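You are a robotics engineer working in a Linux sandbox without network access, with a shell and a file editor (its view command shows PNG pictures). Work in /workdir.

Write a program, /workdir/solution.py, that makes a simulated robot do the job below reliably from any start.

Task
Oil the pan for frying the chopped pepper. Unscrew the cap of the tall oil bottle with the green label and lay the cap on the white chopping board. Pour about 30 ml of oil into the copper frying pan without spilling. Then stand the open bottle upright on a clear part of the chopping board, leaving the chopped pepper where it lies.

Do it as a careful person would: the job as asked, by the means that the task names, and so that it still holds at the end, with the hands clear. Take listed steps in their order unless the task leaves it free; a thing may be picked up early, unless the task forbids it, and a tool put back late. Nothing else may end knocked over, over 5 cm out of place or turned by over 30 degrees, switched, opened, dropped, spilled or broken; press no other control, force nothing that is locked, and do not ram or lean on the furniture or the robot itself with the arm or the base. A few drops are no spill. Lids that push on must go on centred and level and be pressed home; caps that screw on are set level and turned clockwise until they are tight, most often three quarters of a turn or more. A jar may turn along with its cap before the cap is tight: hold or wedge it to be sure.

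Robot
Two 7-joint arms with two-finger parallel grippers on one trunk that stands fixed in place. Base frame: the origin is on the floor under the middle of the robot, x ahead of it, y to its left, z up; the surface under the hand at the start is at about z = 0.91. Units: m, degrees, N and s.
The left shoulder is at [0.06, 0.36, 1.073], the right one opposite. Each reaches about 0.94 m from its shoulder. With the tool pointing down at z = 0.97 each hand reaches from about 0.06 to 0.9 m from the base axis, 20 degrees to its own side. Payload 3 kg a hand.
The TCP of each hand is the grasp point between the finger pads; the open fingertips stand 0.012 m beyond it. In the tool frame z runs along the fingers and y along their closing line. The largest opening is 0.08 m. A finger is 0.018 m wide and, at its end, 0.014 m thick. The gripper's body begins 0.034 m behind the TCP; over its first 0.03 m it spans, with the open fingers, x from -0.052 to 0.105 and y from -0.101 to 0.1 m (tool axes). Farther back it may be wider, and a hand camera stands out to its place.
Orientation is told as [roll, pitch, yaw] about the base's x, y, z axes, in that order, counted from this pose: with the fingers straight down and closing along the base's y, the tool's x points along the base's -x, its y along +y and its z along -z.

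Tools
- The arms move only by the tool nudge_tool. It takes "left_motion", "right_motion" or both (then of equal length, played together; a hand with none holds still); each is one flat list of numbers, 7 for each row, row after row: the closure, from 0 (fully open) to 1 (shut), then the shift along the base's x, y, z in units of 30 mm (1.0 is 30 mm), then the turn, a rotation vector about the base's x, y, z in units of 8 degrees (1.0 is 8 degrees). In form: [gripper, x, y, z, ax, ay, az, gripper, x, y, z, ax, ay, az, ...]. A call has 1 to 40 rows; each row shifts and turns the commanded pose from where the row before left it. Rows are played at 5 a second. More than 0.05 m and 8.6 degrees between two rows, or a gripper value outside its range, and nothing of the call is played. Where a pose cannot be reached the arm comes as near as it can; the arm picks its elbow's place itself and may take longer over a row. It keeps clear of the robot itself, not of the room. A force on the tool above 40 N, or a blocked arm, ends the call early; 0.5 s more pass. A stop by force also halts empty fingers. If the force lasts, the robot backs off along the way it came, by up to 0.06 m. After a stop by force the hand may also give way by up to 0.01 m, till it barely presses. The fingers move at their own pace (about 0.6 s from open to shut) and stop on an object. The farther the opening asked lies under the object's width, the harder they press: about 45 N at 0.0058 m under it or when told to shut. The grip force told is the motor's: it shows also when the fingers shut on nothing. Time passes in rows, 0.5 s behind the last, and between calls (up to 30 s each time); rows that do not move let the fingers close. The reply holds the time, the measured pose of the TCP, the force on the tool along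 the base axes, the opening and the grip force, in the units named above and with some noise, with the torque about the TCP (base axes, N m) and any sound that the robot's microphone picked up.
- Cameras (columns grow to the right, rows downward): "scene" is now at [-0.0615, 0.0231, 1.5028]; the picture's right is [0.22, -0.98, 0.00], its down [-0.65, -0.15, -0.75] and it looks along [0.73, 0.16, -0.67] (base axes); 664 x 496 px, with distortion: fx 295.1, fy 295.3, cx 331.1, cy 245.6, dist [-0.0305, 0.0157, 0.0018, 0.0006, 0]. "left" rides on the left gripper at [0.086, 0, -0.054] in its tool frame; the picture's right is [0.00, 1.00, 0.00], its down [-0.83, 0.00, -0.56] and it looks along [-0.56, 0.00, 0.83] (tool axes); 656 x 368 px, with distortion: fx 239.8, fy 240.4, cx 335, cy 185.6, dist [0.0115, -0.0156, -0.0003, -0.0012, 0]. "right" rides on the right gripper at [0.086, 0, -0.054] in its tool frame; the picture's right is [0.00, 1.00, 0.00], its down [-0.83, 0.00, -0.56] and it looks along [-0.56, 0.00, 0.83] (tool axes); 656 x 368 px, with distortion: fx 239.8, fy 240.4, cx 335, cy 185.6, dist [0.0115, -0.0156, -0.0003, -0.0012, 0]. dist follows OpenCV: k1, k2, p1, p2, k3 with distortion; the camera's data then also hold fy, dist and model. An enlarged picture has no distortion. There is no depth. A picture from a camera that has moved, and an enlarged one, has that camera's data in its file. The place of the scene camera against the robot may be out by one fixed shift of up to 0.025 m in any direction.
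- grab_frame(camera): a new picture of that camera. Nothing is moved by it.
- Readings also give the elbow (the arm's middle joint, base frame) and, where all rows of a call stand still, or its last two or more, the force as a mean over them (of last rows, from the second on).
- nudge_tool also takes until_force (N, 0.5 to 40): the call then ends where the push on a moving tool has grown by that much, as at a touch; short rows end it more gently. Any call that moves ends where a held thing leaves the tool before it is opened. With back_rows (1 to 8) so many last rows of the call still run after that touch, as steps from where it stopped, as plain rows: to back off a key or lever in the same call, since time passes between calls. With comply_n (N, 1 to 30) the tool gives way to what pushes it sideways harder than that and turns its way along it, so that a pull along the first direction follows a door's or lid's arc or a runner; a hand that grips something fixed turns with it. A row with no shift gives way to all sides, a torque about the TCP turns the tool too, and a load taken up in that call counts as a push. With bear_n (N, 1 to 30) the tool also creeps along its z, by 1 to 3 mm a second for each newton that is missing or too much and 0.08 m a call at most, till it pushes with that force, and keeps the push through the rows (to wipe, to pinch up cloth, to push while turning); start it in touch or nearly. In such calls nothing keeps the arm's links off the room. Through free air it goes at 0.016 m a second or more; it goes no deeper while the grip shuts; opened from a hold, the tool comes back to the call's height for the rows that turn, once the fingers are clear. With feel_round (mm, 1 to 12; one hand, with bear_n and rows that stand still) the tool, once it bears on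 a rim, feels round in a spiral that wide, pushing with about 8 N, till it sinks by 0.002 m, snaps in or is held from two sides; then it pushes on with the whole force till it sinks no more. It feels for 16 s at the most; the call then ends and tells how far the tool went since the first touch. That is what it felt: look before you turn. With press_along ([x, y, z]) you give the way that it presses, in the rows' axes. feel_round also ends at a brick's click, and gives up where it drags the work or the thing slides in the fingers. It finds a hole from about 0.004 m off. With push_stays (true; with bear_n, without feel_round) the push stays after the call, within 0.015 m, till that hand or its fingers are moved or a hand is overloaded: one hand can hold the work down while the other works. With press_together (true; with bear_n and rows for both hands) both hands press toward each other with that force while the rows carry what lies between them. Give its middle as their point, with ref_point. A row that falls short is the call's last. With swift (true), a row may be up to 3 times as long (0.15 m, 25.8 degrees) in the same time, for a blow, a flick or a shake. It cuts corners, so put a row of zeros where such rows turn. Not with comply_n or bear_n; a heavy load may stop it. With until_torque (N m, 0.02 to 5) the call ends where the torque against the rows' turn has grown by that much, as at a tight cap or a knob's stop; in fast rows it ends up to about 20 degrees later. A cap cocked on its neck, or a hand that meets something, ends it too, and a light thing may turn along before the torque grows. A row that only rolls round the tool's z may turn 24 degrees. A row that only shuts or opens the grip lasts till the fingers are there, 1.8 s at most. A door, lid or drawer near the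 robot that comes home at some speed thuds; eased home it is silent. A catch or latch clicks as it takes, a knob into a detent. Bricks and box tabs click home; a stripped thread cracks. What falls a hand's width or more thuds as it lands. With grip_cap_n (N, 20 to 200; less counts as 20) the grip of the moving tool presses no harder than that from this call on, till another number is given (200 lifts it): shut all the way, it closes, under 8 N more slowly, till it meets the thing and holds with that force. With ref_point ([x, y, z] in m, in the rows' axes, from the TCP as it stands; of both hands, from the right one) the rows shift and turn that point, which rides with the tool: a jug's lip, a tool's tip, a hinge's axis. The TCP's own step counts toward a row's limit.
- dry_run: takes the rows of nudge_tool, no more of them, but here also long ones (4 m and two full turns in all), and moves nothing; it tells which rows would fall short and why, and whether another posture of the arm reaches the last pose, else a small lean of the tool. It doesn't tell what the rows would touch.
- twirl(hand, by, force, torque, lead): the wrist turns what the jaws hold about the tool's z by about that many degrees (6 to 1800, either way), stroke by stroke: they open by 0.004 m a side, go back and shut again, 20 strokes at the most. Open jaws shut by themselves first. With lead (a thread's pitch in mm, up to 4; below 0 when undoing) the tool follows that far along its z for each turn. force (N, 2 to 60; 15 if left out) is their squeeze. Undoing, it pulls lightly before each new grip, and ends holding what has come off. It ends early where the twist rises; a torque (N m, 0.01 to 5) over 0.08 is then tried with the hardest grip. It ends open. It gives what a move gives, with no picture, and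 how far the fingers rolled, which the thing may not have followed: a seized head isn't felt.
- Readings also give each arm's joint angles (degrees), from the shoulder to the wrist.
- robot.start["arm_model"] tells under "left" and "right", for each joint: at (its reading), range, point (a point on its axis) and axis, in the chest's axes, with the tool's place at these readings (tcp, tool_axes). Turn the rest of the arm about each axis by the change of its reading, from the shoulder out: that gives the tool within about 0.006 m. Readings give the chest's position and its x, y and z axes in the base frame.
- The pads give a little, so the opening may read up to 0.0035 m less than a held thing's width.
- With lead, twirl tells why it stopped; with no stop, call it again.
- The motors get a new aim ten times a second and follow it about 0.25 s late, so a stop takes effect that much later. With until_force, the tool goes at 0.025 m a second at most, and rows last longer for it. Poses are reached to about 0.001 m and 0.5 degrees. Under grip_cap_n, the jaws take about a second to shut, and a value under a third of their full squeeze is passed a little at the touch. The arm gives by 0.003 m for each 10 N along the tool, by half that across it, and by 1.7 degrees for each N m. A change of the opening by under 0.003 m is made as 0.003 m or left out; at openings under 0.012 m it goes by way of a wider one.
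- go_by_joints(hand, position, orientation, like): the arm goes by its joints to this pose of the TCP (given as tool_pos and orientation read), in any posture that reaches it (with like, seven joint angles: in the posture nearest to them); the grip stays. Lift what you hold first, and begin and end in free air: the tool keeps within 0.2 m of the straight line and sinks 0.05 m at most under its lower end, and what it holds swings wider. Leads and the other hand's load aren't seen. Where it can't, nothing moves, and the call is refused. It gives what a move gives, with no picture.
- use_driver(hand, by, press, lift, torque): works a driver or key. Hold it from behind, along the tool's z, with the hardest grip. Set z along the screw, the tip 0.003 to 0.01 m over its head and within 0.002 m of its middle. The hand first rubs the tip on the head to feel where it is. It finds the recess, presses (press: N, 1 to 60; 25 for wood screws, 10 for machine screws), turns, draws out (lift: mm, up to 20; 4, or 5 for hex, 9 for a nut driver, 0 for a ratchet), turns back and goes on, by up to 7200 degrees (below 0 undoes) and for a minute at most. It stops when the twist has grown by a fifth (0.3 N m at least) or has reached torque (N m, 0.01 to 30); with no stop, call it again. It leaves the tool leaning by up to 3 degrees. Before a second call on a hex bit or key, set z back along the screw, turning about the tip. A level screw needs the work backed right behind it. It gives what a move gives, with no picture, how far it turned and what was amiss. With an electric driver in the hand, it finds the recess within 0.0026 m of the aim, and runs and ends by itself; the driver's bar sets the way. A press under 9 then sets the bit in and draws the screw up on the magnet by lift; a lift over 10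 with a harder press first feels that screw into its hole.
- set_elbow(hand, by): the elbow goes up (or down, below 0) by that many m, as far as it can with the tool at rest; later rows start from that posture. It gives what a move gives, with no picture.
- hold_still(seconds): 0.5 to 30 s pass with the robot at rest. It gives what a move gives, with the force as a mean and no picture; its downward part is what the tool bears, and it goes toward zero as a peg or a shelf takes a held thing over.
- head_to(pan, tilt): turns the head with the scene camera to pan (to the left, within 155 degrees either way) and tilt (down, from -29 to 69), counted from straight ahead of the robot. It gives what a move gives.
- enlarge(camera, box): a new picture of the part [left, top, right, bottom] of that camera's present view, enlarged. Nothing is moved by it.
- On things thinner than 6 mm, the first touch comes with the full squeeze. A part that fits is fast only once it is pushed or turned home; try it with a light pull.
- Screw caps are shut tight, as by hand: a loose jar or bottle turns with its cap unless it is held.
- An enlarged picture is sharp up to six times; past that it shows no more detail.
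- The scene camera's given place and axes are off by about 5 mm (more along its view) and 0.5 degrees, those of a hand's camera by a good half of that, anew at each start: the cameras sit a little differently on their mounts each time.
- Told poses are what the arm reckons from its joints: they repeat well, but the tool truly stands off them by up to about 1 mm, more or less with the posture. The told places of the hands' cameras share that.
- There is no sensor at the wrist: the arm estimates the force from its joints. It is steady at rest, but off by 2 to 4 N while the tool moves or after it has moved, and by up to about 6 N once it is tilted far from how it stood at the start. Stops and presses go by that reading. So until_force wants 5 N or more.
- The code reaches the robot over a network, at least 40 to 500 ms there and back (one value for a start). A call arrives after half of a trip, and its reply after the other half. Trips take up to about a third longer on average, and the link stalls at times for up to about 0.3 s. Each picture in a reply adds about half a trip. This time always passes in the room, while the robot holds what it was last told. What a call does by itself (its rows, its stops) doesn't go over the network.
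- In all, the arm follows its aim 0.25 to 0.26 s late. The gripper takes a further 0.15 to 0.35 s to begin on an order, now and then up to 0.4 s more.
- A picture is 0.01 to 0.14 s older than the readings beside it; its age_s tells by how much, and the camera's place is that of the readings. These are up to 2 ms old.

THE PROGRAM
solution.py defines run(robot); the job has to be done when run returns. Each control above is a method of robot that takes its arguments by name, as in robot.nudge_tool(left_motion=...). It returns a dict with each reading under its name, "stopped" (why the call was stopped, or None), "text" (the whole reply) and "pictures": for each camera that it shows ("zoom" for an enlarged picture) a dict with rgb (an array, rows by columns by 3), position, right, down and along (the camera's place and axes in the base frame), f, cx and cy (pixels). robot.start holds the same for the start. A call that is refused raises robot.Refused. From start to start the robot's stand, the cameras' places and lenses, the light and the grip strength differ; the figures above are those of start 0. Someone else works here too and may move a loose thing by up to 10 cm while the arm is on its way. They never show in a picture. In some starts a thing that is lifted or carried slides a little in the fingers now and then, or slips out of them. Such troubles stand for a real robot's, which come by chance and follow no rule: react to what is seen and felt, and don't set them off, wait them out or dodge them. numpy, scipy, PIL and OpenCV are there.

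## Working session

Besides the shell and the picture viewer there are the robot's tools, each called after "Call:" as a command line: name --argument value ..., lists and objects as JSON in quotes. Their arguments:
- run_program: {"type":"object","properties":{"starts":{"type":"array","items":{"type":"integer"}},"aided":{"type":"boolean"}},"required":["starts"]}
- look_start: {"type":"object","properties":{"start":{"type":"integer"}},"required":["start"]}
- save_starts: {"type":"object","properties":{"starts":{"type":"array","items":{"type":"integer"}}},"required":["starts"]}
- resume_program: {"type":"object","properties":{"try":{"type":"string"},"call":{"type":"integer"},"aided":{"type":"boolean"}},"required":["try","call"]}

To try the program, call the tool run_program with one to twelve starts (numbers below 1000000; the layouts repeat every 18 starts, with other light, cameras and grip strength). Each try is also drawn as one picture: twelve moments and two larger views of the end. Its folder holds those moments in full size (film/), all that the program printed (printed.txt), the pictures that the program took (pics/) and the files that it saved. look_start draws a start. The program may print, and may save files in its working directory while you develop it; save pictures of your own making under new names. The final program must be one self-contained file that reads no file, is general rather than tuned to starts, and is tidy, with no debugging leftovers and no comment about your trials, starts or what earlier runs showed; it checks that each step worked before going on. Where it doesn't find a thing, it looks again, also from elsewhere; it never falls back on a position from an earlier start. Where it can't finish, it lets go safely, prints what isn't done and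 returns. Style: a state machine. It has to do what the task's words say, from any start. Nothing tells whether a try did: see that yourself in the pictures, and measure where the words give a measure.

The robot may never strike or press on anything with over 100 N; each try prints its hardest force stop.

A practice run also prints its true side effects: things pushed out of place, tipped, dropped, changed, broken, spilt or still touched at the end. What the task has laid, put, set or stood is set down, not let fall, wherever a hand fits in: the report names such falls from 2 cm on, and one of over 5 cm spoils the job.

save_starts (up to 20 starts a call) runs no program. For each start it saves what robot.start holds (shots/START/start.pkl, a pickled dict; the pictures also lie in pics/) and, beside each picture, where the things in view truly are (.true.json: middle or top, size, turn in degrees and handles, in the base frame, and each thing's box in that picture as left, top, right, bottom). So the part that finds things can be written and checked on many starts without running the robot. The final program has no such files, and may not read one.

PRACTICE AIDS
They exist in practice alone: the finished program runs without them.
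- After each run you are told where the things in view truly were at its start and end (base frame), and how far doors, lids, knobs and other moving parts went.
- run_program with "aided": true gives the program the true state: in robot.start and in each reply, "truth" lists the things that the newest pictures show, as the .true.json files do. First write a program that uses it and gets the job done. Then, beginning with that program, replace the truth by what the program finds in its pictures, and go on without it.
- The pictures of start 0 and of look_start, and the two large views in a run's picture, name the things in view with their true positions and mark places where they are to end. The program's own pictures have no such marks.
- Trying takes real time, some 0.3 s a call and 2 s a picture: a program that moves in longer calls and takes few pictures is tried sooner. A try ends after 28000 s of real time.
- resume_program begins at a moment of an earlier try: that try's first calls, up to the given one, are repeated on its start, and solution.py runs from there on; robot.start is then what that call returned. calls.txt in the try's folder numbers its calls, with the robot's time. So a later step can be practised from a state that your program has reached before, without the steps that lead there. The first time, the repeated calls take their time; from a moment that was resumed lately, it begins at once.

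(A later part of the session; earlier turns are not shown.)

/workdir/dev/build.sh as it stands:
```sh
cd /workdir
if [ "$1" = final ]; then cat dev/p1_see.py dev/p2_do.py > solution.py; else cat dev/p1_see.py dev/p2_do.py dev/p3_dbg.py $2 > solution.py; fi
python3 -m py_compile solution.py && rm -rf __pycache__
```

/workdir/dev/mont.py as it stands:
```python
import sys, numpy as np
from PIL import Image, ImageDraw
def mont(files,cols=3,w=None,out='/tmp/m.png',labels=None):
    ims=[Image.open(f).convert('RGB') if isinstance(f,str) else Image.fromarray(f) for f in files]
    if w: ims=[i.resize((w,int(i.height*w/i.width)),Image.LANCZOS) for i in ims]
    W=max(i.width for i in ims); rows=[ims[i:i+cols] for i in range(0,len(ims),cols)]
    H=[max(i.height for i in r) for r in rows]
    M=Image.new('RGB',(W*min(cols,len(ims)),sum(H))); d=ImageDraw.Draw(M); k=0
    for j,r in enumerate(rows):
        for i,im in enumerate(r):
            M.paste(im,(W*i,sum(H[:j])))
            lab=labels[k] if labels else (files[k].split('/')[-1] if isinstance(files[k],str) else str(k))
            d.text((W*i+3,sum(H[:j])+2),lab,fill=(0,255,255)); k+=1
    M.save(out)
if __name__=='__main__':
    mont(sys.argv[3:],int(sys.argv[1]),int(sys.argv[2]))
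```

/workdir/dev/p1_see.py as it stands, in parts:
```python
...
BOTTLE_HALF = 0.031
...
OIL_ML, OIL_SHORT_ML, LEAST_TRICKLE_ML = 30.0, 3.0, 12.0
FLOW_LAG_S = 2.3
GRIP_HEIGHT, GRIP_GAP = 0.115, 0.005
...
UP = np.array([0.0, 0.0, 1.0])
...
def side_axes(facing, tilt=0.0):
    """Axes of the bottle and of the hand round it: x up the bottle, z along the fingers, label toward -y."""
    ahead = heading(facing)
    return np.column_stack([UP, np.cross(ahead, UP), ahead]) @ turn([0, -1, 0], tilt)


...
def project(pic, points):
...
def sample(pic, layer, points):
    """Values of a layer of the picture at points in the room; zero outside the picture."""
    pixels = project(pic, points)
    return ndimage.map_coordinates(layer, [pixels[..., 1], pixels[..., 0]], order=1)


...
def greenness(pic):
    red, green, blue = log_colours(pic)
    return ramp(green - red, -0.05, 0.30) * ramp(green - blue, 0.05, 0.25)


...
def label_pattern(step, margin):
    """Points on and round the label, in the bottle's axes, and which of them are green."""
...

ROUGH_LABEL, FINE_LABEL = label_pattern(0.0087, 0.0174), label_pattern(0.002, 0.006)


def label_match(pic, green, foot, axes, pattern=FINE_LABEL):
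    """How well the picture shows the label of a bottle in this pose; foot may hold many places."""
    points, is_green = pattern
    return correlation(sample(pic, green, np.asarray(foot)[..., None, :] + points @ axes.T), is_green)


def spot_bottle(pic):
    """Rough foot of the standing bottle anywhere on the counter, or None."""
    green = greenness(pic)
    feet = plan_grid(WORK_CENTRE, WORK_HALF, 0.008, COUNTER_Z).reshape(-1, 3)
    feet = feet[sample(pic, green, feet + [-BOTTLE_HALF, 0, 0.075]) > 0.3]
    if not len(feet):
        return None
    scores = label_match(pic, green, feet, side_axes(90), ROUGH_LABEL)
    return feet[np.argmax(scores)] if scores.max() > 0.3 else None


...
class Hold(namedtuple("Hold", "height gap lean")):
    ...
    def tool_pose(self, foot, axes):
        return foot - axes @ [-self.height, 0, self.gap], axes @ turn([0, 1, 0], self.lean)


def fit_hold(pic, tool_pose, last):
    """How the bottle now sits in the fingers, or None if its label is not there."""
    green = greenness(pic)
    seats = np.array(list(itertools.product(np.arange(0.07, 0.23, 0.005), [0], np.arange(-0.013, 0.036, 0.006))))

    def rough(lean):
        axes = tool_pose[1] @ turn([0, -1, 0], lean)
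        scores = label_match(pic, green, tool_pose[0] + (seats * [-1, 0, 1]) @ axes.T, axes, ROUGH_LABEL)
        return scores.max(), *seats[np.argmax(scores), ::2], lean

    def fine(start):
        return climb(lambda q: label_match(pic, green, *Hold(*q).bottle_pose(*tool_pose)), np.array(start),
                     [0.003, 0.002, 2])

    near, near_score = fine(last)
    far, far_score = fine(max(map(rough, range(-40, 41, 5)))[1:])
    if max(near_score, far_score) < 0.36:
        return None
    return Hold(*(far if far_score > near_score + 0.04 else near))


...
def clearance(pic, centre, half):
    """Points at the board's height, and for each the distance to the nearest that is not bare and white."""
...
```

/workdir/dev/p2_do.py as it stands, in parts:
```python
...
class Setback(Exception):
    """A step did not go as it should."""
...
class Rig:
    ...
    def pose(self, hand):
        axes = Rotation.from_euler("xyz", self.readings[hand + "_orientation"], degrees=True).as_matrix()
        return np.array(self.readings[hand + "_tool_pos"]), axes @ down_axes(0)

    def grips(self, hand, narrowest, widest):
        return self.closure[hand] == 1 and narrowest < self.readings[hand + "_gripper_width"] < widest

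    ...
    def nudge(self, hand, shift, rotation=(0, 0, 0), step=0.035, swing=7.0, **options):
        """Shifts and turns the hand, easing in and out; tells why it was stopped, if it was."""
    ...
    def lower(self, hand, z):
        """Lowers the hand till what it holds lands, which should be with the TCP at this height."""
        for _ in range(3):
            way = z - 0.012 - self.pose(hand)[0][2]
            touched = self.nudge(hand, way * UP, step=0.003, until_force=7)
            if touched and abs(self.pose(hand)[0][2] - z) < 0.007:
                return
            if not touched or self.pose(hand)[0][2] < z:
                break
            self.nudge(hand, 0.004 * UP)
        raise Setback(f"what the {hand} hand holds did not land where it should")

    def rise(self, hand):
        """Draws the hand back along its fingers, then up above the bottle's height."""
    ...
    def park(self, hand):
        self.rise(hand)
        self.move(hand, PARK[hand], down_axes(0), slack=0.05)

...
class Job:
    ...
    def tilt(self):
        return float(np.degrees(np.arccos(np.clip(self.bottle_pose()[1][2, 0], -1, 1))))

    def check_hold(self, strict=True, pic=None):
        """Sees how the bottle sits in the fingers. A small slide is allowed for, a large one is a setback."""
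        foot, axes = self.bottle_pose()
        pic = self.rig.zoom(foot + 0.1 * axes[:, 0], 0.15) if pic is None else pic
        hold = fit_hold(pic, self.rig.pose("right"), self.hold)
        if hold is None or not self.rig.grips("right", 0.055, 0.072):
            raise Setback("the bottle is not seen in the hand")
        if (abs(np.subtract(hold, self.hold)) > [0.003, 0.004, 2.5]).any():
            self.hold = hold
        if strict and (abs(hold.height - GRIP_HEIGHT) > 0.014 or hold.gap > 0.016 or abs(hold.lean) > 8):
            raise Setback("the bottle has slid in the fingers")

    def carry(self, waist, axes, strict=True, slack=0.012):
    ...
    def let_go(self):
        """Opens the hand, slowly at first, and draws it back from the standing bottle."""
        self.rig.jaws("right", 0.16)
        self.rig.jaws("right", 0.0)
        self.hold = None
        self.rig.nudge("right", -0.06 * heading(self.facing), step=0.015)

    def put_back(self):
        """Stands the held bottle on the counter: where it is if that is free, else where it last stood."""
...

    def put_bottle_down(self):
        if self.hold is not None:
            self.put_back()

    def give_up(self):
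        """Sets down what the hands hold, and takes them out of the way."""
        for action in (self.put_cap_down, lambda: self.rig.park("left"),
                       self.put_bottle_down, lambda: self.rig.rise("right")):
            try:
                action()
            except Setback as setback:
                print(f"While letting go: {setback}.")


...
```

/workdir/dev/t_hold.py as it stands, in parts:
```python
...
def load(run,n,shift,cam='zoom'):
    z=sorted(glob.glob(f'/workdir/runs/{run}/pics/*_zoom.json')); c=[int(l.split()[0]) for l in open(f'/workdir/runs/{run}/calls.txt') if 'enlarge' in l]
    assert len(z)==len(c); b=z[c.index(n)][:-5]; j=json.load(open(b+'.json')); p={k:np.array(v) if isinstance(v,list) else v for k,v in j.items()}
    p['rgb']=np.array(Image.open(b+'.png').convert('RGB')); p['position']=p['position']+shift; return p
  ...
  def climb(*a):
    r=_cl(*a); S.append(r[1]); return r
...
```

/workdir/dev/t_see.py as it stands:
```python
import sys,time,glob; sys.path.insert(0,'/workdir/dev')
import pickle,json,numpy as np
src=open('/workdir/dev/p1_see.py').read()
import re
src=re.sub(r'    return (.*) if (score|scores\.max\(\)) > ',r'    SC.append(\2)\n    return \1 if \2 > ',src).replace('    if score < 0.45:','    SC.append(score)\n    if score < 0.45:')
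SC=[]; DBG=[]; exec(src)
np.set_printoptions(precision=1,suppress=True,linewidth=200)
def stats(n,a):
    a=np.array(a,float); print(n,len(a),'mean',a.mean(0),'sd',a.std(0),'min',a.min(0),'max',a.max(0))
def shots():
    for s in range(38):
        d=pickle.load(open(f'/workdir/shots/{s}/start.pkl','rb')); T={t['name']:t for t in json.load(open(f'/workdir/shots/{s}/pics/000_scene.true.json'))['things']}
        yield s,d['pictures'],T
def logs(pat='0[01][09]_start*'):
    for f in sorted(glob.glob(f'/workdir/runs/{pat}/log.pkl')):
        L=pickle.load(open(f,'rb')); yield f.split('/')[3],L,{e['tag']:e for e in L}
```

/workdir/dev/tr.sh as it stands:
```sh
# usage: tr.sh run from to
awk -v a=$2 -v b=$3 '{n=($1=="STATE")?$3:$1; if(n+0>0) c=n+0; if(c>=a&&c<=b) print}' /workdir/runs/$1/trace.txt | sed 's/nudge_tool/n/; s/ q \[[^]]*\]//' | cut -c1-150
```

View /tmp/m.png

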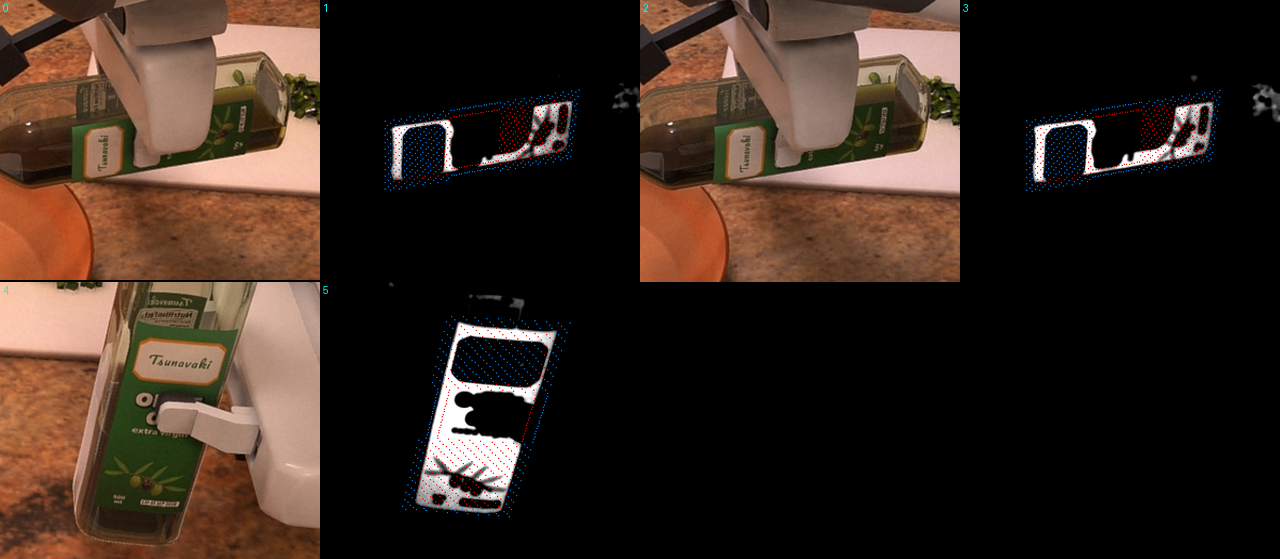

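```bash
cd /workdir; python3 - <<'EOF'
s=open('dev/p1_see.py').read()
s=s.replace('''    green = greenness(pic)
    seats = ''','''    green = greenness(pic)
    hand = project(pic, tool_pose[0] + HAND_CORNERS @ tool_pose[1].T)
    cv2.fillConvexPoly(green, cv2.convexHull(hand.astype(np.int32)), 0.35)
    seats = ''')
s=s.replace('''ROUGH_LABEL, FINE_LABEL = label_pattern(0.0087, 0.0174), label_pattern(0.002, 0.006)
''','''ROUGH_LABEL, FINE_LABEL = label_pattern(0.0087, 0.0174), label_pattern(0.002, 0.006)
# The part of the gripper's body that can hide the label, in the tool's axes.
HAND_CORNERS = np.array(list(itertools.product((-0.022, 0.022), (-0.1, -BOTTLE_HALF), (-0.09, -0.034))))
''')
open('dev/p1_see.py','w').write(s)
EOF
cd dev; python3 t_hold.py $(cd ../runs; ls -d 034_* 013_*) 2>&1 | grep -v "^  " | head -50
```

```text
013_start1 68 min [ 0.114  0.005  0.     0.611 -0.006] max [0.118 0.009 2.203 0.756 0.   ] 0.07s
013_start13 69 min [ 0.116  0.005 -0.394  0.619 -0.006] max [0.127 0.008 1.429 0.777 0.004] 0.06s
013_start15 69 min [ 0.113  0.002 -0.916  0.567 -0.   ] max [0.117 0.005 1.662 0.777 0.   ] 0.06s
013_start16 69 min [ 0.115  0.003 -3.701  0.613 -0.   ] max [0.122 0.006 0.014 0.776 0.   ] 0.06s
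013_start3 85 min [ 0.114  0.004 -3.289  0.586 -0.003] max [0.117 0.007 1.653 0.772 0.003] 0.07s
013_start5 75 min [ 0.116  0.002 -0.728  0.568 -0.01 ] max [0.122 0.009 1.798 0.768 0.006] 0.07s
034_start20 79 min [ 0.114  0.003 -0.447  0.536 -0.002] max [0.118 0.008 2.272 0.749 0.002] 0.07s
034_start21 78 min [ 0.112  0.002 -0.952  0.484 -0.036] max [0.115 0.008 2.966 0.696 0.002] 0.07s
034_start22 76 min [ 0.112  0.003 -0.44   0.608 -0.004] max [0.116 0.006 1.666 0.768 0.   ] 0.07s
034_start23 85 min [ 0.116  0.003 -0.018  0.584 -0.004] max [0.119 0.011 2.179 0.772 0.006] 0.07s
034_start24 75 min [ 0.113  0.004 -0.521  0.565 -0.006] max [0.117 0.01  2.701 0.759 0.002] 0.06s
034_start25 76 min [ 0.113  0.003 -0.345  0.618 -0.   ] max [0.116 0.007 1.731 0.776 0.005] 0.06s
034_start26 17 min [ 0.114  0.005 -0.344  0.514 -0.   ] max [0.134 0.006 0.148 0.786 0.243] 0.06s
034_start27 77 min [ 0.113  0.003 -6.064  0.577 -0.012] max [0.121 0.007 1.535 0.769 0.002] 0.06s
```

```bash
cd /workdir; python3 - <<'EOF'
s=open('dev/p1_see.py').read()
s=s.replace('''    hand = project(pic, tool_pose[0] + HAND_CORNERS @ tool_pose[1].T)
    cv2.fillConvexPoly(green, cv2.convexHull(hand.astype(np.int32)), 0.35)
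''','')
s=s.replace('''# The part of the gripper's body that can hide the label, in the tool's axes.
HAND_CORNERS = np.array(list(itertools.product((-0.022, 0.022), (-0.1, -BOTTLE_HALF), (-0.09, -0.034))))
''','')
s=s.replace("max(near_score, far_score) < 0.36","max(near_score, far_score) < 0.3").replace("FLOW_LAG_S = 2.3","FLOW_LAG_S = 2.9")
open('dev/p1_see.py','w').write(s)
s=open('dev/p2_do.py').read()
def rep(a,b):
    global s
    assert s.count(a)==1,a
    s=s.replace(a,b)
rep('''        for _ in range(3):
            way = z - 0.012 - self.pose(hand)[0][2]
            touched = self.nudge(hand, way * UP, step=0.003, until_force=7)
''','''        for force in (7, 10, 13):
            way = z - 0.012 - self.pose(hand)[0][2]
            touched = self.nudge(hand, way * UP, step=0.003, until_force=force)
''')
rep('''        hold = fit_hold(pic, self.rig.pose("right"), self.hold)
        if hold is None or not self.rig.grips("right", 0.055, 0.072):
            raise Setback("the bottle is not seen in the hand")
        if (abs(np.subtract(hold, self.hold)) > [0.003, 0.004, 2.5]).any():
            self.hold = hold
        if strict and (abs(hold.height - GRIP_HEIGHT) > 0.014 or hold.gap > 0.016 or abs(hold.lean) > 8):
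            raise Setback("the bottle has slid in the fingers")
''','''        if not self.rig.grips("right", 0.045, 0.076):
            raise Setback("the bottle is not in the hand")
        hold = fit_hold(pic, self.rig.pose("right"), self.hold)
        if hold is not None and (abs(np.subtract(hold, self.hold)) > [0.003, 0.004, 2.7]).any():
            self.hold = hold
        if strict and (hold is None or abs(hold.height - GRIP_HEIGHT) > 0.014 or hold.gap > 0.016 or abs(hold.lean) > 8):
            raise Setback("the bottle is not seen well seated in the fingers")
''')
rep('''    def put_bottle_down(self):
        if self.hold is not None:
            self.put_back()
''','''    def put_bottle_down(self):
        try:
            if self.hold is not None:
                self.put_back()
        except Setback:
            if self.tilt() > 15 or not self.rig.nudge("right", -0.08 * UP, step=0.003, until_force=15):
                raise
            self.let_go()
        self.rig.rise("right")
''')
rep('''        for action in (self.put_cap_down, lambda: self.rig.park("left"),
                       self.put_bottle_down, lambda: self.rig.rise("right")):
''','''        for action in (self.put_cap_down, lambda: self.rig.park("left"), self.put_bottle_down):
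''')
open('dev/p2_do.py','w').write(s)
EOF
sh dev/build.sh dev
```

```text
(no output)
```

Call:
run_program --starts '[26,28,29,30,31,32,33,34]'

```text
start 26: the program ran to its end; ended at 199 s after 105 calls; force stops 0; side effects: none; picture: runs/035_start26/film.png
truly, at the start (base frame, m): olive oil bottle middle [0.575, -0.15, 1.054], turned -90.0 degrees; frying pan middle [0.555, 0.347, 0.953], turned -90.0 degrees; chopping board top [0.86, -0.07, 0.919], turned -88.0 degrees; lid middle [0.575, -0.15, 1.191], turned -90.0 degrees
truly, at the end (base frame, m): olive oil bottle middle [0.536, -0.081, 1.054], turned -90.0 degrees; frying pan middle [0.555, 0.347, 0.953], turned -90.0 degrees; chopping board top [0.86, -0.07, 0.919], turned -88.0 degrees
truly, parts that move: top drawer unit drawer slides from 0 (shut) to 475 (open) mm: 0 at the start, 0 to 0 on the way, 0 at the end
at call 55 LAY_CAP: the place for the cap is no longer bare.
at call 63 LAY_CAP: the place for the cap is no longer bare.
at call 71 LAY_CAP: the place for the cap is no longer bare.
at call 79 LAY_CAP: the place for the cap is no longer bare.
at call 87 LAY_CAP: the place for the cap is no longer bare.
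Not done: laying the cap on the board; pouring 30 ml (about 0 ml are in the pan); standing the bottle on the board.

start 28: the program ran to its end; ended at 241 s after 217 calls; force stops 0; side effects: none; picture: runs/035_start28/film.png
truly, at the start (base frame, m): olive oil bottle middle [0.525, -0.1, 1.054], turned -90.0 degrees; frying pan middle [0.505, 0.397, 0.953], turned -90.0 degrees; chopping board top [0.81, -0.02, 0.919], turned -88.0 degrees; lid middle [0.525, -0.1, 1.191], turned -90.0 degrees
truly, at the end (base frame, m): olive oil bottle middle [0.731, 0.035, 1.063], turned -106.0 degrees; frying pan middle [0.505, 0.397, 0.953], turned -90.0 degrees; chopping board top [0.81, -0.02, 0.919], turned -88.0 degrees; front left burner cap middle [0.5, -0.598, 0.935], turned -90.0 degrees
truly, parts that move: top drawer unit drawer slides from 0 (shut) to 475 (open) mm: 0 at the start, 0 to 0 on the way, 0 at the end
Done: about 32 ml of oil are in the pan; cap and bottle are on the board.
90.2:1.8 90.2:5.2 90.2:8.4 90.2:11.5 90.2:14.4 90.2:17.3 90.2:19.7 90.2:22.1 90.2:24.2 78.2:31.7

start 29: the program ran to its end; ended at 309 s after 248 calls; force stops 0; side effects: none; picture: runs/035_start29/film.png
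truly, at the start (base frame, m): olive oil bottle middle [0.575, -0.15, 1.054], turned -90.0 degrees; frying pan middle [0.555, 0.347, 0.953], turned -90.0 degrees; chopping board top [0.86, -0.07, 0.919], turned -88.0 degrees; lid middle [0.575, -0.15, 1.191], turned -90.0 degrees
truly, at the end (base frame, m): olive oil bottle middle [0.783, -0.009, 1.063], turned -106.0 degrees; frying pan middle [0.555, 0.347, 0.953], turned -90.0 degrees; chopping board top [0.86, -0.07, 0.919], turned -88.0 degrees
truly, parts that move: top drawer unit drawer slides from 0 (shut) to 475 (open) mm: 0 at the start, 0 to 0 on the way, 0 at the end; second drawer unit drawer slides from 0 (shut) to 475 (open) mm: 0 at the start, 0 to 0 on the way, 0 at the end
Done: about 30 ml of oil are in the pan; cap and bottle are on the board.
92.0:1.9 92.0:4.5 92.0:7.7 92.0:10.3 92.0:12.7 92.0:15.2 92.0:16.8 92.0:18.2 92.0:20.1 92.0:21.4 92.0:22.4 92.0:24.4 92.0:25.6 92.0:27.0 80.2:29.8

start 30: the program ran to its end; ended at 267 s after 236 calls; force stops 0; side effects: none; picture: runs/035_start30/film.png
truly, at the start (base frame, m): olive oil bottle middle [0.525, -0.15, 1.054], turned -90.0 degrees; frying pan middle [0.505, 0.347, 0.953], turned -90.0 degrees; chopping board top [0.81, -0.07, 0.919], turned -88.0 degrees; lid middle [0.525, -0.15, 1.191], turned -90.0 degrees
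truly, at the end (base frame, m): olive oil bottle middle [0.731, -0.017, 1.063], turned -106.0 degrees; frying pan middle [0.505, 0.347, 0.953], turned -90.0 degrees; chopping board top [0.81, -0.07, 0.919], turned -88.0 degrees
truly, parts that move: top drawer unit drawer slides from 0 (shut) to 475 (open) mm: 0 at the start, 0 to 0 on the way, 0 at the end
Done: about 30 ml of oil are in the pan; cap and bottle are on the board.
92.4:3.1 92.4:7.6 91.9:11.5 91.9:14.7 91.9:17.0 91.9:19.2 91.9:21.1 91.9:22.8 91.9:25.0 79.8:29.8

start 31: the program ran to its end; ended at 270 s after 229 calls; force stops 0; side effects: none; picture: runs/035_start31/film.png
truly, at the start (base frame, m): olive oil bottle middle [0.525, -0.1, 1.054], turned -90.0 degrees; frying pan middle [0.505, 0.397, 0.953], turned -90.0 degrees; chopping board top [0.81, -0.02, 0.919], turned -88.0 degrees; lid middle [0.525, -0.1, 1.191], turned -90.0 degrees
truly, at the end (base frame, m): olive oil bottle middle [0.736, 0.037, 1.063], turned -106.0 degrees; frying pan middle [0.505, 0.397, 0.953], turned -90.0 degrees; chopping board top [0.81, -0.02, 0.919], turned -88.0 degrees; front left burner cap middle [0.5, -0.598, 0.935], turned -90.0 degrees
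truly, parts that move: top drawer unit drawer slides from 0 (shut) to 475 (open) mm: 0 at the start, 0 to 0 on the way, 0 at the end
Done: about 29 ml of oil are in the pan; cap and bottle are on the board.
89.7:0.3 90.3:2.1 90.3:6.7 89.7:10.8 89.7:13.6 89.7:15.5 89.7:17.1 89.7:18.6 89.7:20.2 89.7:21.4 89.7:22.6 89.7:23.9 89.7:25.2 89.7:26.5 89.7:27.4 89.7:28.5 77.7:29.3

start 32: the program ran to its end; ended at 343 s after 238 calls; force stops 0; side effects: none; picture: runs/035_start32/film.png
truly, at the start (base frame, m): olive oil bottle middle [0.575, -0.15, 1.054], turned -90.0 degrees; frying pan middle [0.555, 0.347, 0.953], turned -90.0 degrees; chopping board top [0.86, -0.07, 0.919], turned -88.0 degrees; lid middle [0.575, -0.15, 1.191], turned -90.0 degrees
truly, at the end (base frame, m): olive oil bottle middle [0.779, -0.011, 1.063], turned -106.0 degrees; frying pan middle [0.555, 0.347, 0.953], turned -90.0 degrees; chopping board top [0.86, -0.07, 0.919], turned -88.0 degrees
truly, parts that move: top drawer unit drawer slides from 0 (shut) to 475 (open) mm: 0 at the start, 0 to 0 on the way, 0 at the end; second drawer unit drawer slides from 0 (shut) to 475 (open) mm: 0 at the start, 0 to 0 on the way, 0 at the end
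Done: about 30 ml of oil are in the pan; cap and bottle are on the board.
91.6:1.2 91.6:5.4 91.6:9.7 91.6:13.3 91.6:16.5 91.6:19.6 91.6:22.1 91.6:24.1 91.6:26.4 79.6:30.1

start 33: the program ran to its end; ended at 269 s after 216 calls; force stops 0; side effects: none; picture: runs/035_start33/film.png
truly, at the start (base frame, m): olive oil bottle middle [0.575, -0.15, 1.054], turned -90.0 degrees; frying pan middle [0.555, 0.347, 0.953], turned -90.0 degrees; chopping board top [0.86, -0.07, 0.919], turned -88.0 degrees; lid middle [0.575, -0.15, 1.191], turned -90.0 degrees
truly, at the end (base frame, m): olive oil bottle middle [0.516, -0.103, 1.054], turned -92.0 degrees; frying pan middle [0.555, 0.347, 0.953], turned -90.0 degrees; chopping board top [0.86, -0.07, 0.919], turned -88.0 degrees
truly, parts that move: top drawer unit drawer slides from 0 (shut) to 475 (open) mm: 0 at the start, 0 to 0 on the way, 0 at the end; second drawer unit drawer slides from 0 (shut) to 475 (open) mm: 0 at the start, 0 to 0 on the way, 0 at the end; gas range front left knob turns from 0 (shut) to 160 (open) degrees: 0 at the start, 0 to 0 on the way, 0 at the end
at call 80 POUR: the bottle is not seen well seated in the fingers.
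at call 132 POUR: the bottle is not seen well seated in the fingers.
at call 156 POUR: the bottle is not seen well seated in the fingers.
at call 180 POUR: the bottle is not seen well seated in the fingers.
at call 194 POUR: the bottle is not seen well seated in the fingers.
Not done: pouring 30 ml (about 0 ml are in the pan); standing the bottle on the board.

start 34: the program ran to its end; ended at 274 s after 236 calls; force stops 0; side effects: none; picture: runs/035_start34/film.png
truly, at the start (base frame, m): olive oil bottle middle [0.575, -0.15, 1.054], turned -90.0 degrees; frying pan middle [0.555, 0.347, 0.953], turned -90.0 degrees; chopping board top [0.86, -0.07, 0.919], turned -88.0 degrees; lid middle [0.575, -0.15, 1.191], turned -90.0 degrees
truly, at the end (base frame, m): olive oil bottle middle [0.778, -0.016, 1.063], turned -106.0 degrees; frying pan middle [0.555, 0.347, 0.953], turned -90.0 degrees; chopping board top [0.86, -0.07, 0.919], turned -88.0 degrees
truly, parts that move: top drawer unit drawer slides from 0 (shut) to 475 (open) mm: 0 at the start, 0 to 0 on the way, 0 at the end; second drawer unit drawer slides from 0 (shut) to 475 (open) mm: 0 at the start, 0 to 0 on the way, 0 at the end
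Done: about 29 ml of oil are in the pan; cap and bottle are on the board.
90.8:0.2 91.4:1.4 91.4:5.5 91.4:9.0 91.4:12.0 91.4:15.2 91.4:17.7 91.4:20.4 91.4:22.5 91.4:24.8 79.7:29.3
```

```bash
cd /workdir; sh dev/tr.sh 035_start26 28 57 | cut -c1-135; echo ==========; sh dev/tr.sh 035_start33 72 135 | grep -v fit_pan | cut -c1-125
```

```text
    28 fit_pan -> [0.562 0.252 0.958] s0.78
    28 fit_board -> ([ 0.872 -0.05   0.919], 1.788) s0.41
29 n 35.4 r [0.5758, -0.1559, 1.0426] [20.6, 89.8, -68.8] F [2.9, 4.3, -6.5] w 0.0615 
    30 fit_hold -> (0.119, 0.006, -0.465) s0.76
31 n 37.6 r [0.5628, -0.1326, 1.0447] [28.1, 89.8, -61.2] F [2.9, 1.6, -9.1] w 0.0615 
    32 fit_hold -> (0.119, 0.006, -0.426) s0.76
33 n 39.9 r [0.5489, -0.109, 1.0455] [-50.3, 89.6, -139.6] F [3.3, 2.9, -8.3] w 0.0615 
    34 fit_hold -> (0.119, 0.006, -0.385) s0.77
35 n 42.2 r [0.5347, -0.0862, 1.0481] [29.0, 89.7, -60.4] F [3.3, 2.6, -6.9] w 0.0615 
    36 fit_hold -> (0.119, 0.006, -0.338) s0.77
37 n 45.3 r [0.5352, -0.0863, 1.03] [42.6, 89.7, -46.8] F [3.5, 2.3, -6.8] w 0.0615 stopped in row 10 (right hand): the force on the to
    38 fit_hold -> (0.119, 0.006, -0.323) s0.76
39 n 50.3 l [0.5033, -0.0511, 1.2704] [0.0, 0.0, -45.0] F [-1.1, 1.6, 0.1] w 0.08 
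40 n 52.3 l [0.5353, -0.081, 1.2274] [-0.1, 0.3, -65.2] F [-0.4, 1.4, 0.3] w 0.08 
    41 fit_cap -> [ 0.532 -0.076  1.201] s0.79
42 n 56.9 l [0.5353, -0.0815, 1.2278] [0.3, -0.2, 35.4] F [-0.6, 0.9, -0.3] w 0.08 
    43 fit_cap -> [ 0.533 -0.084  1.201] s0.80
44 n 59.7 l [0.5355, -0.0792, 1.2276] [-0.1, 0.2, -0.1] F [-0.7, 0.6, -0.6] w 0.08 
45 n 61.6 l [0.5351, -0.0807, 1.1963] [0.0, -0.3, -0.1] F [-0.2, 0.4, -0.4] w 0.08 
46 twirl 95.8 l [0.5358, -0.0806, 1.2059] [0.1, -0.3, 49.9] F [-0.9, 1.0, -0.5] w 0.0315 it has come off its thread and is still held
47 n 97.1 l [0.536, -0.0806, 1.2058] [0.1, -0.3, 49.9] F [-1.0, 1.0, -0.4] w 0.0315 
48 n 99.4 l [0.5353, -0.0807, 1.2404] [0.1, -0.3, 49.9] F [-1.1, 0.2, -1.3] w 0.0315 
STATE lay_cap 48
49 n 100.5 l [0.5352, -0.0806, 1.2691] [0.1, -0.3, 49.9] F [-1.2, 0.8, -0.3] w 0.0315 
    50 fit_board -> ([ 0.873 -0.05   0.919], 1.582) s0.36
51 n 104.6 l [0.6783, 0.0761, 1.2714] [0.1, -10.4, -24.8] F [-1.1, 1.1, 0.0] w 0.0315 
    52 fit_board -> ([ 0.853 -0.05   0.919], 1.844) s0.73
    52 clearance -> (arr, arr) s0.73
53 n 107.5 l [0.7348, 0.0875, 1.1351] [0.0, -9.5, -22.4] F [-1.1, 0.2, 0.3] w 0.0315 
54 n 109.8 l [0.7613, 0.076, 0.979] [-0.2, -10.2, -21.9] F [-1.2, 0.6, 0.4] w 0.0315 
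    55 clearance -> (arr, arr) s0.73
SETBACK the place for the cap is no longer bare
STATE recover 55
    56 fit_hold -> (0.119, 0.006, -0.341) s0.76
STATE lay_cap 56
57 n 113.1 l [0.7449, 0.0831, 1.0966] [-0.2, -10.1, -21.8] F [-0.7, 0.4, -1.7] w 0.0315 
==========
    72 fit_hold -> (0.116, 0.010, 0.138) s0.72
73 n 130.5 r [0.5608, -0.0513, 1.0461] [101.0, 89.9, 16.3] F [-0.7, -3.5, -5.3] w 0.0618 
    74 fit_hold -> (0.114, 0.012, 0.066) s0.72
75 n 132.7 r [0.5823, -0.0264, 1.0453] [117.2, 90.0, 37.4] F [-1.4, -1.8, -5.0] w 0.0618 
    76 fit_hold -> (0.112, 0.014, 0.085) s0.73
77 n 134.8 r [0.604, -0.002, 1.0436] [-108.3, 90.0, 176.9] F [-1.1, -1.4, -5.3] w 0.0618 
    78 fit_hold -> (0.112, 0.016, 0.162) s0.73
79 n 136.9 r [0.6258, 0.0215, 1.0417] [-169.9, 89.7, 120.1] F [1.2, -2.8, -5.5] w 0.0618 
    80 fit_hold -> (0.110, 0.017, 0.092) s0.72
SETBACK the bottle is not seen well seated in the fingers
STATE recover 80
    81 fit_hold -> (0.110, 0.017, 0.128) s0.72
STATE regrip 81
82 n 138.2 r [0.6259, 0.0215, 1.0416] [-173.5, 89.8, 116.5] F [1.2, -2.7, -5.4] w 0.0618 
    83 fit_hold -> (0.110, 0.017, -0.000) s0.73
84 n 140.4 r [0.6043, -0.0039, 1.0414] [172.0, 89.9, 97.5] F [1.0, -2.1, -5.1] w 0.0618 
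    85 fit_hold -> (0.112, 0.016, -0.104) s0.73
86 n 142.5 r [0.5828, -0.0301, 1.0413] [112.6, 90.0, 33.2] F [1.2, -1.6, -4.8] w 0.0618 
    87 fit_hold -> (0.113, 0.014, -0.074) s0.72
88 n 144.7 r [0.5616, -0.0563, 1.0411] [5.6, 89.9, -79.3] F [0.5, -2.8, -5.1] w 0.0618 
    89 fit_hold -> (0.115, 0.012, 0.242) s0.72
90 n 146.8 r [0.5399, -0.082, 1.0402] [-69.5, 90.0, -158.6] F [-0.3, -1.6, -5.8] w 0.0618 
    91 fit_hold -> (0.116, 0.010, 0.149) s0.72
92 n 148.9 r [0.5196, -0.1039, 1.0437] [155.1, 89.9, 60.6] F [-0.4, -2.1, -6.0] w 0.0618 
    93 fit_hold -> (0.117, 0.008, -0.006) s0.71
94 n 151.8 r [0.519, -0.1041, 1.0254] [153.5, 90.0, 59.1] F [-0.9, -1.6, -4.1] w 0.0618 stopped in row 10 (right hand): the f
    95 fit_hold -> (0.119, 0.008, -0.112) s0.71
96 n 153.7 r [0.5191, -0.104, 1.0254] [148.8, 89.9, 54.0] F [-1.0, -1.7, 1.5] w 0.0668 
97 n 155.3 r [0.5191, -0.104, 1.0254] [149.4, 89.9, 54.7] F [-0.9, -1.7, 1.3] w 0.0798 
98 n 157.4 r [0.5139, -0.1641, 1.0259] [144.1, 90.0, 49.3] F [-0.8, -1.5, 0.0] w 0.0798 
STATE grasp_bottle 99
    100 fit_standing_bottle -> ([ 0.515 -0.095  0.91 ], 84.987) s0.75
101 n 158.6 r [0.5099, -0.1597, 1.0247] [144.4, 89.9, 49.5] F [-1.0, -1.7, 0.1] w 0.0798 
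102 n 162.4 r [0.5142, -0.0985, 1.0247] [152.6, 89.8, 57.3] F [-0.7, -1.8, -0.6] w 0.0798 
    103 fit_standing_bottle -> ([ 0.515 -0.095  0.91 ], 84.714) s0.62
104 n 164.8 r [0.5145, -0.0995, 1.0253] [138.2, 89.6, 42.8] F [2.4, -2.0, 1.6] w 0.062 
    105 fit_hold -> (0.121, 0.004, 0.079) s0.67
STATE pour 105
106 n 165.9 l [0.3599, 0.5004, 1.3301] [0.0, 0.1, 0.1] F [-1.8, 0.1, -0.9] w 0.0796 
109 n 167.5 r [0.5141, -0.0991, 1.0478] [172.0, 90.0, 76.6] F [-1.0, -2.1, -6.7] w 0.062 
    110 fit_hold -> (0.119, 0.004, 0.003) s0.67
111 n 169.6 r [0.5356, -0.0735, 1.0474] [54.2, 90.0, -35.8] F [-2.2, -2.1, -5.7] w 0.062 
    112 fit_hold -> (0.118, 0.006, 0.272) s0.68
113 n 171.7 r [0.5579, -0.0491, 1.0473] [125.7, 90.0, 40.6] F [-0.9, -3.2, -4.8] w 0.062 
    114 fit_hold -> (0.116, 0.008, 0.036) s0.69
115 n 173.8 r [0.5793, -0.0234, 1.0472] [-169.5, 89.9, 110.3] F [-1.0, -2.0, -5.9] w 0.062 
    116 fit_hold -> (0.115, 0.010, -0.211) s0.70
117 n 175.8 r [0.6009, 0.0003, 1.0466] [131.9, 89.6, 56.7] F [0.9, -0.8, -4.8] w 0.062 
    118 fit_hold -> (0.114, 0.012, -0.196) s0.71
119 n 177.9 r [0.624, 0.0238, 1.044] [100.7, 90.0, 30.6] F [0.8, -2.1, -6.6] w 0.062 
    120 fit_hold -> (0.112, 0.014, -0.270) s0.72
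121 n 180.0 r [0.6459, 0.0452, 1.0418] [-62.2, 89.9, -127.3] F [0.6, -1.3, -5.9] w 0.062 
    122 fit_hold -> (0.111, 0.015, -0.353) s0.72
124 n 182.3 r [0.6455, 0.0477, 1.0503] [1.0, 79.6, -63.7] F [1.1, -2.7, -6.5] w 0.062 
    125 fit_hold -> (0.108, 0.015, -0.116) s0.73
126 n 184.4 r [0.6446, 0.0512, 1.0553] [0.0, 70.1, -64.8] F [0.6, -1.6, -4.9] w 0.062 
    127 fit_hold -> (0.106, 0.013, 0.316) s0.72
129 n 186.7 r [0.6379, 0.0629, 1.0563] [0.1, 58.3, -65.0] F [0.8, -1.3, -5.5] w 0.062 
    130 fit_hold -> (0.103, 0.011, 0.388) s0.71
131 n 188.8 r [0.6332, 0.0747, 1.0542] [0.0, 46.9, -65.3] F [1.2, -1.7, -6.1] w 0.062 
    132 fit_hold -> (0.100, 0.009, 0.494) s0.68
SETBACK the bottle is not seen well seated in the fingers
STATE recover 132
133 n 190.9 r [0.6389, 0.0631, 1.0513] [-0.3, 58.4, -65.4] F [1.1, -0.4, -5.3] w 0.062 
    134 fit_hold -> (0.103, 0.011, 0.220) s0.71
135 n 193.0 r [0.6432, 0.0525, 1.0487] [0.2, 70.4, -64.9] F [1.2, -1.1, -4.5] w 0.062 
```

```bash
cd /workdir; sh dev/tr.sh 035_start33 0 42 | grep -v "fit_pan\| n " | cut -c1-135; grep -h "fit_camera_shift" runs/03[45]_*/trace.txt | cut -c1-90; cd dev; cat > t_clear.py <<'EOF'
exec(open('/workdir/dev/t_see.py').read())
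from mont import mont
L=pickle.load(open('/workdir/runs/035_start26/log.pkl','rb')); ims=[]
for e in [e for e in L if e[2]=='clearance'][:2]:
    p,c,h=e[3]; g,room=clearance(p,c,h); print(c,room[len(room)//2,len(room)//2])
    im=np.stack([sample(p,p['rgb'][...,i].astype(float),g) for i in range(3)],-1).astype(np.uint8); im2=im.copy(); im2[room==0]=[255,0,255]
    ims+=[p['rgb'],im,im2]
mont(ims,3,400,'/tmp/m.png')
EOF
python3 t_clear.py
```

```text
STATE find_bottle 0
2 head_to 4.8 r [0.5077, -0.2987, 1.3416] [0.0, -0.1, 0.0] F [0.4, 0.2, 0.4] w 0.08 
    3 spot_bottle -> [ 0.594 -0.158  0.91 ] s0.00
    4 fit_standing_bottle -> ([ 0.595 -0.163  0.91 ], 87.486) s0.49
    6 fit_cap -> [ 0.573 -0.149  1.201] s0.74
    8 fit_cap -> [ 0.574 -0.149  1.201] s0.75
    10 fit_cap -> [ 0.576 -0.15   1.201] s0.72
    11 fit_standing_bottle -> ([ 0.595 -0.163  0.91 ], 87.192) s0.75
    12 fit_camera_shift -> ([-0.03   0.016  0.007], 85.599) s0.76
    13 fit_standing_bottle -> ([ 0.575 -0.151  0.91 ], 85.681) s0.76
    15 fit_standing_bottle -> ([ 0.575 -0.151  0.91 ], 85.670) s0.76
    17 fit_standing_bottle -> ([ 0.574 -0.151  0.91 ], 85.790) s0.76
STATE grasp_bottle 19
    20 fit_standing_bottle -> ([ 0.575 -0.151  0.91 ], 85.761) s0.76
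    23 fit_standing_bottle -> ([ 0.574 -0.151  0.91 ], 85.633) s0.69
    25 fit_hold -> (0.116, 0.005, 0.223) s0.72
STATE unscrew_cap 25
    28 fit_board -> None s0.72
    30 fit_hold -> (0.115, 0.005, 0.331) s0.72
    32 fit_hold -> (0.115, 0.006, 0.381) s0.72
    34 fit_hold -> (0.116, 0.007, 0.416) s0.72
    36 fit_hold -> (0.118, 0.008, 0.371) s0.71
    38 fit_hold -> (0.119, 0.008, 0.287) s0.70
    41 fit_cap -> [ 0.516 -0.097  1.201] s0.76
    10 fit_camera_shift -> ([ 0.007 -0.008 -0.007], 92.354) s0.78
    10 fit_camera_shift -> ([-0.02  -0.001  0.005], 92.243) s0.72
    12 fit_camera_shift -> ([-0.01  -0.009 -0.01 ], 91.643) s0.80
    10 fit_camera_shift -> ([-0.002  0.004 -0.003], 92.372) s0.80
    10 fit_camera_shift -> ([-0.003  0.005 -0.007], 92.190) s0.79
    12 fit_camera_shift -> ([-0.001 -0.001 -0.013], 91.991) s0.80
    12 fit_camera_shift -> ([-0.012 -0.003 -0.019], 90.373) s0.82
    10 fit_camera_shift -> ([ 0.    -0.008 -0.008], 91.172) s0.80
    12 fit_camera_shift -> ([-0.012 -0.003 -0.019], 90.370) s0.82
    10 fit_camera_shift -> ([ 0.01   0.002 -0.015], 90.913) s0.82
    10 fit_camera_shift -> ([-0.004 -0.001 -0.011], 92.768) s0.79
    10 fit_camera_shift -> ([ 0.003  0.002 -0.016], 92.680) s0.80
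    10 fit_camera_shift -> ([-0.003  0.003 -0.011], 91.512) s0.79
    12 fit_camera_shift -> ([ 0.006  0.006 -0.016], 91.907) s0.81
    12 fit_camera_shift -> ([-0.03   0.016  0.007], 85.599) s0.76
    12 fit_camera_shift -> ([-0.014 -0.009 -0.007], 91.814) s0.80
[ 0.9 -0.1  0.9] 0.0
[0.8 0.1 0.9] 0.01812456896039186
```

View /tmp/m.png

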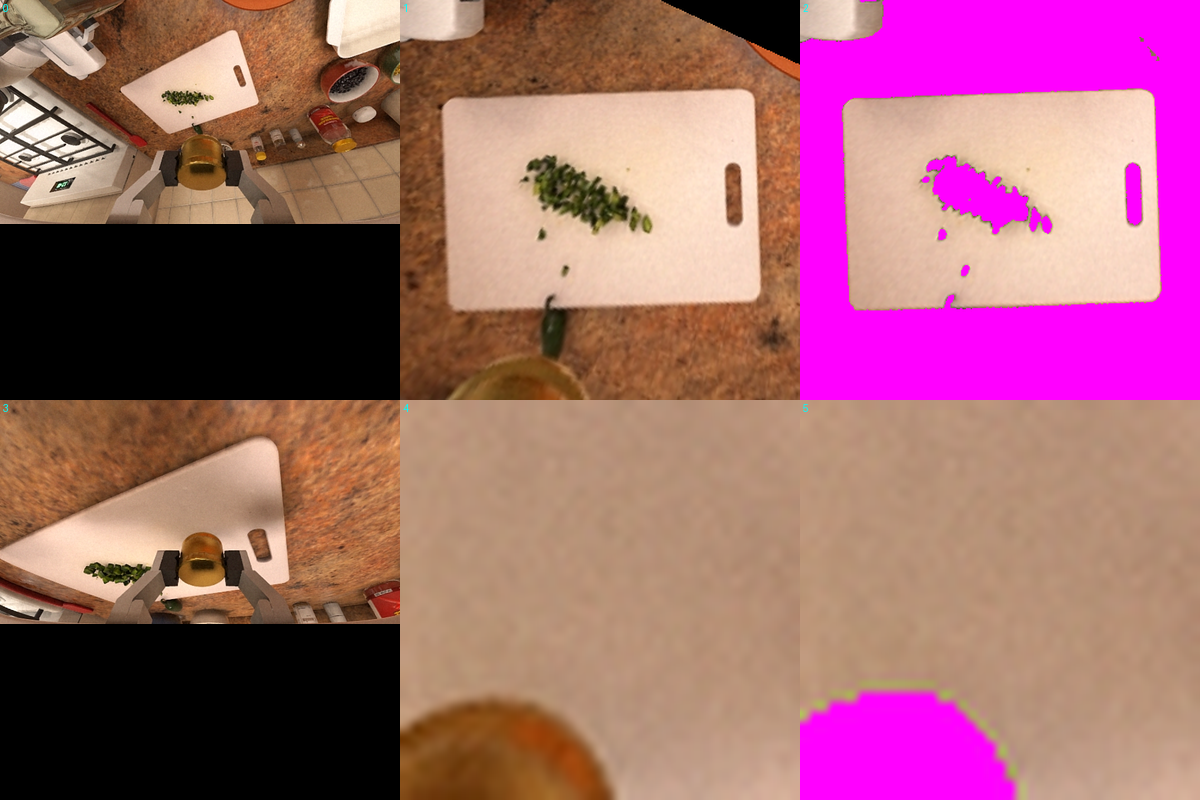

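```bash
cd /workdir/dev; cat > t_shift.py <<'EOF'
exec(open('/workdir/dev/t_hold.py').read().split("if __name__")[0])
from mont import mont
ims=[]
for run in ('035_start33','035_start34'):
    L=pickle.load(open(f'/workdir/runs/{run}/log.pkl','rb'))
    e=[e for e in L if e[2]=='fit_camera_shift'][0]; p,foot,seen,fa=e[3]; g=greenness(p)
    ray=seen+.1*UP-p['position']; ray/=np.linalg.norm(ray); out=[]
    for d in np.arange(-.06,.041,.01):
        b,sc=max((climb(lambda q:label_match(p,g,seen+d*ray+q[0]*p['right']+q[1]*p['down'],side_axes(q[2])),np.r_[0,0,f],[.002,.002,2]) for f in (84,92)),key=lambda r:r[1])
        out.append(f"{d:.2f}:{sc:.3f}/{b[2]:.0f}")
    print(run,'seen',seen,'foot',foot,'true d',((foot-seen)@ray).round(3),' '.join(out))
    sh,f=e[4]; px=project(dict(p,position=p['position']+sh),foot+FINE_LABEL[0]@side_axes(f).T); gi=np.dstack([(g*255).astype(np.uint8)]*3)
    for (x,y),k in list(zip(px,FINE_LABEL[1]))[::2]: cv2.circle(gi,(int(x),int(y)),0,(255,0,0) if k else (0,128,255),-1)
    c=px.mean(0).astype(int); sl=np.s_[max(c[1]-150,0):c[1]+150,max(c[0]-100,0):c[0]+100]
    ims+=[p['rgb'][sl],gi[sl]]
mont(ims,4,320,'/tmp/m.png')
EOF
python3 t_shift.py
```

```text
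035_start33 seen [ 0.595 -0.163  0.91 ] foot [ 0.575 -0.151  0.91 ] true d -0.019 -0.06:0.764/97 -0.05:0.789/94 -0.04:0.808/92 -0.03:0.808/91 -0.02:0.790/89 -0.01:0.767/88 0.00:0.753/87 0.01:0.759/86 0.02:0.756/85 0.03:0.734/82 0.04:0.698/80
035_start34 seen [ 0.597 -0.145  0.91 ] foot [ 0.574 -0.151  0.91 ] true d -0.017 -0.06:0.698/102 -0.05:0.695/95 -0.04:0.723/92 -0.03:0.770/95 -0.02:0.792/93 -0.01:0.801/92 0.00:0.789/90 0.01:0.773/89 0.02:0.762/89 0.03:0.763/87 0.04:0.762/86
```

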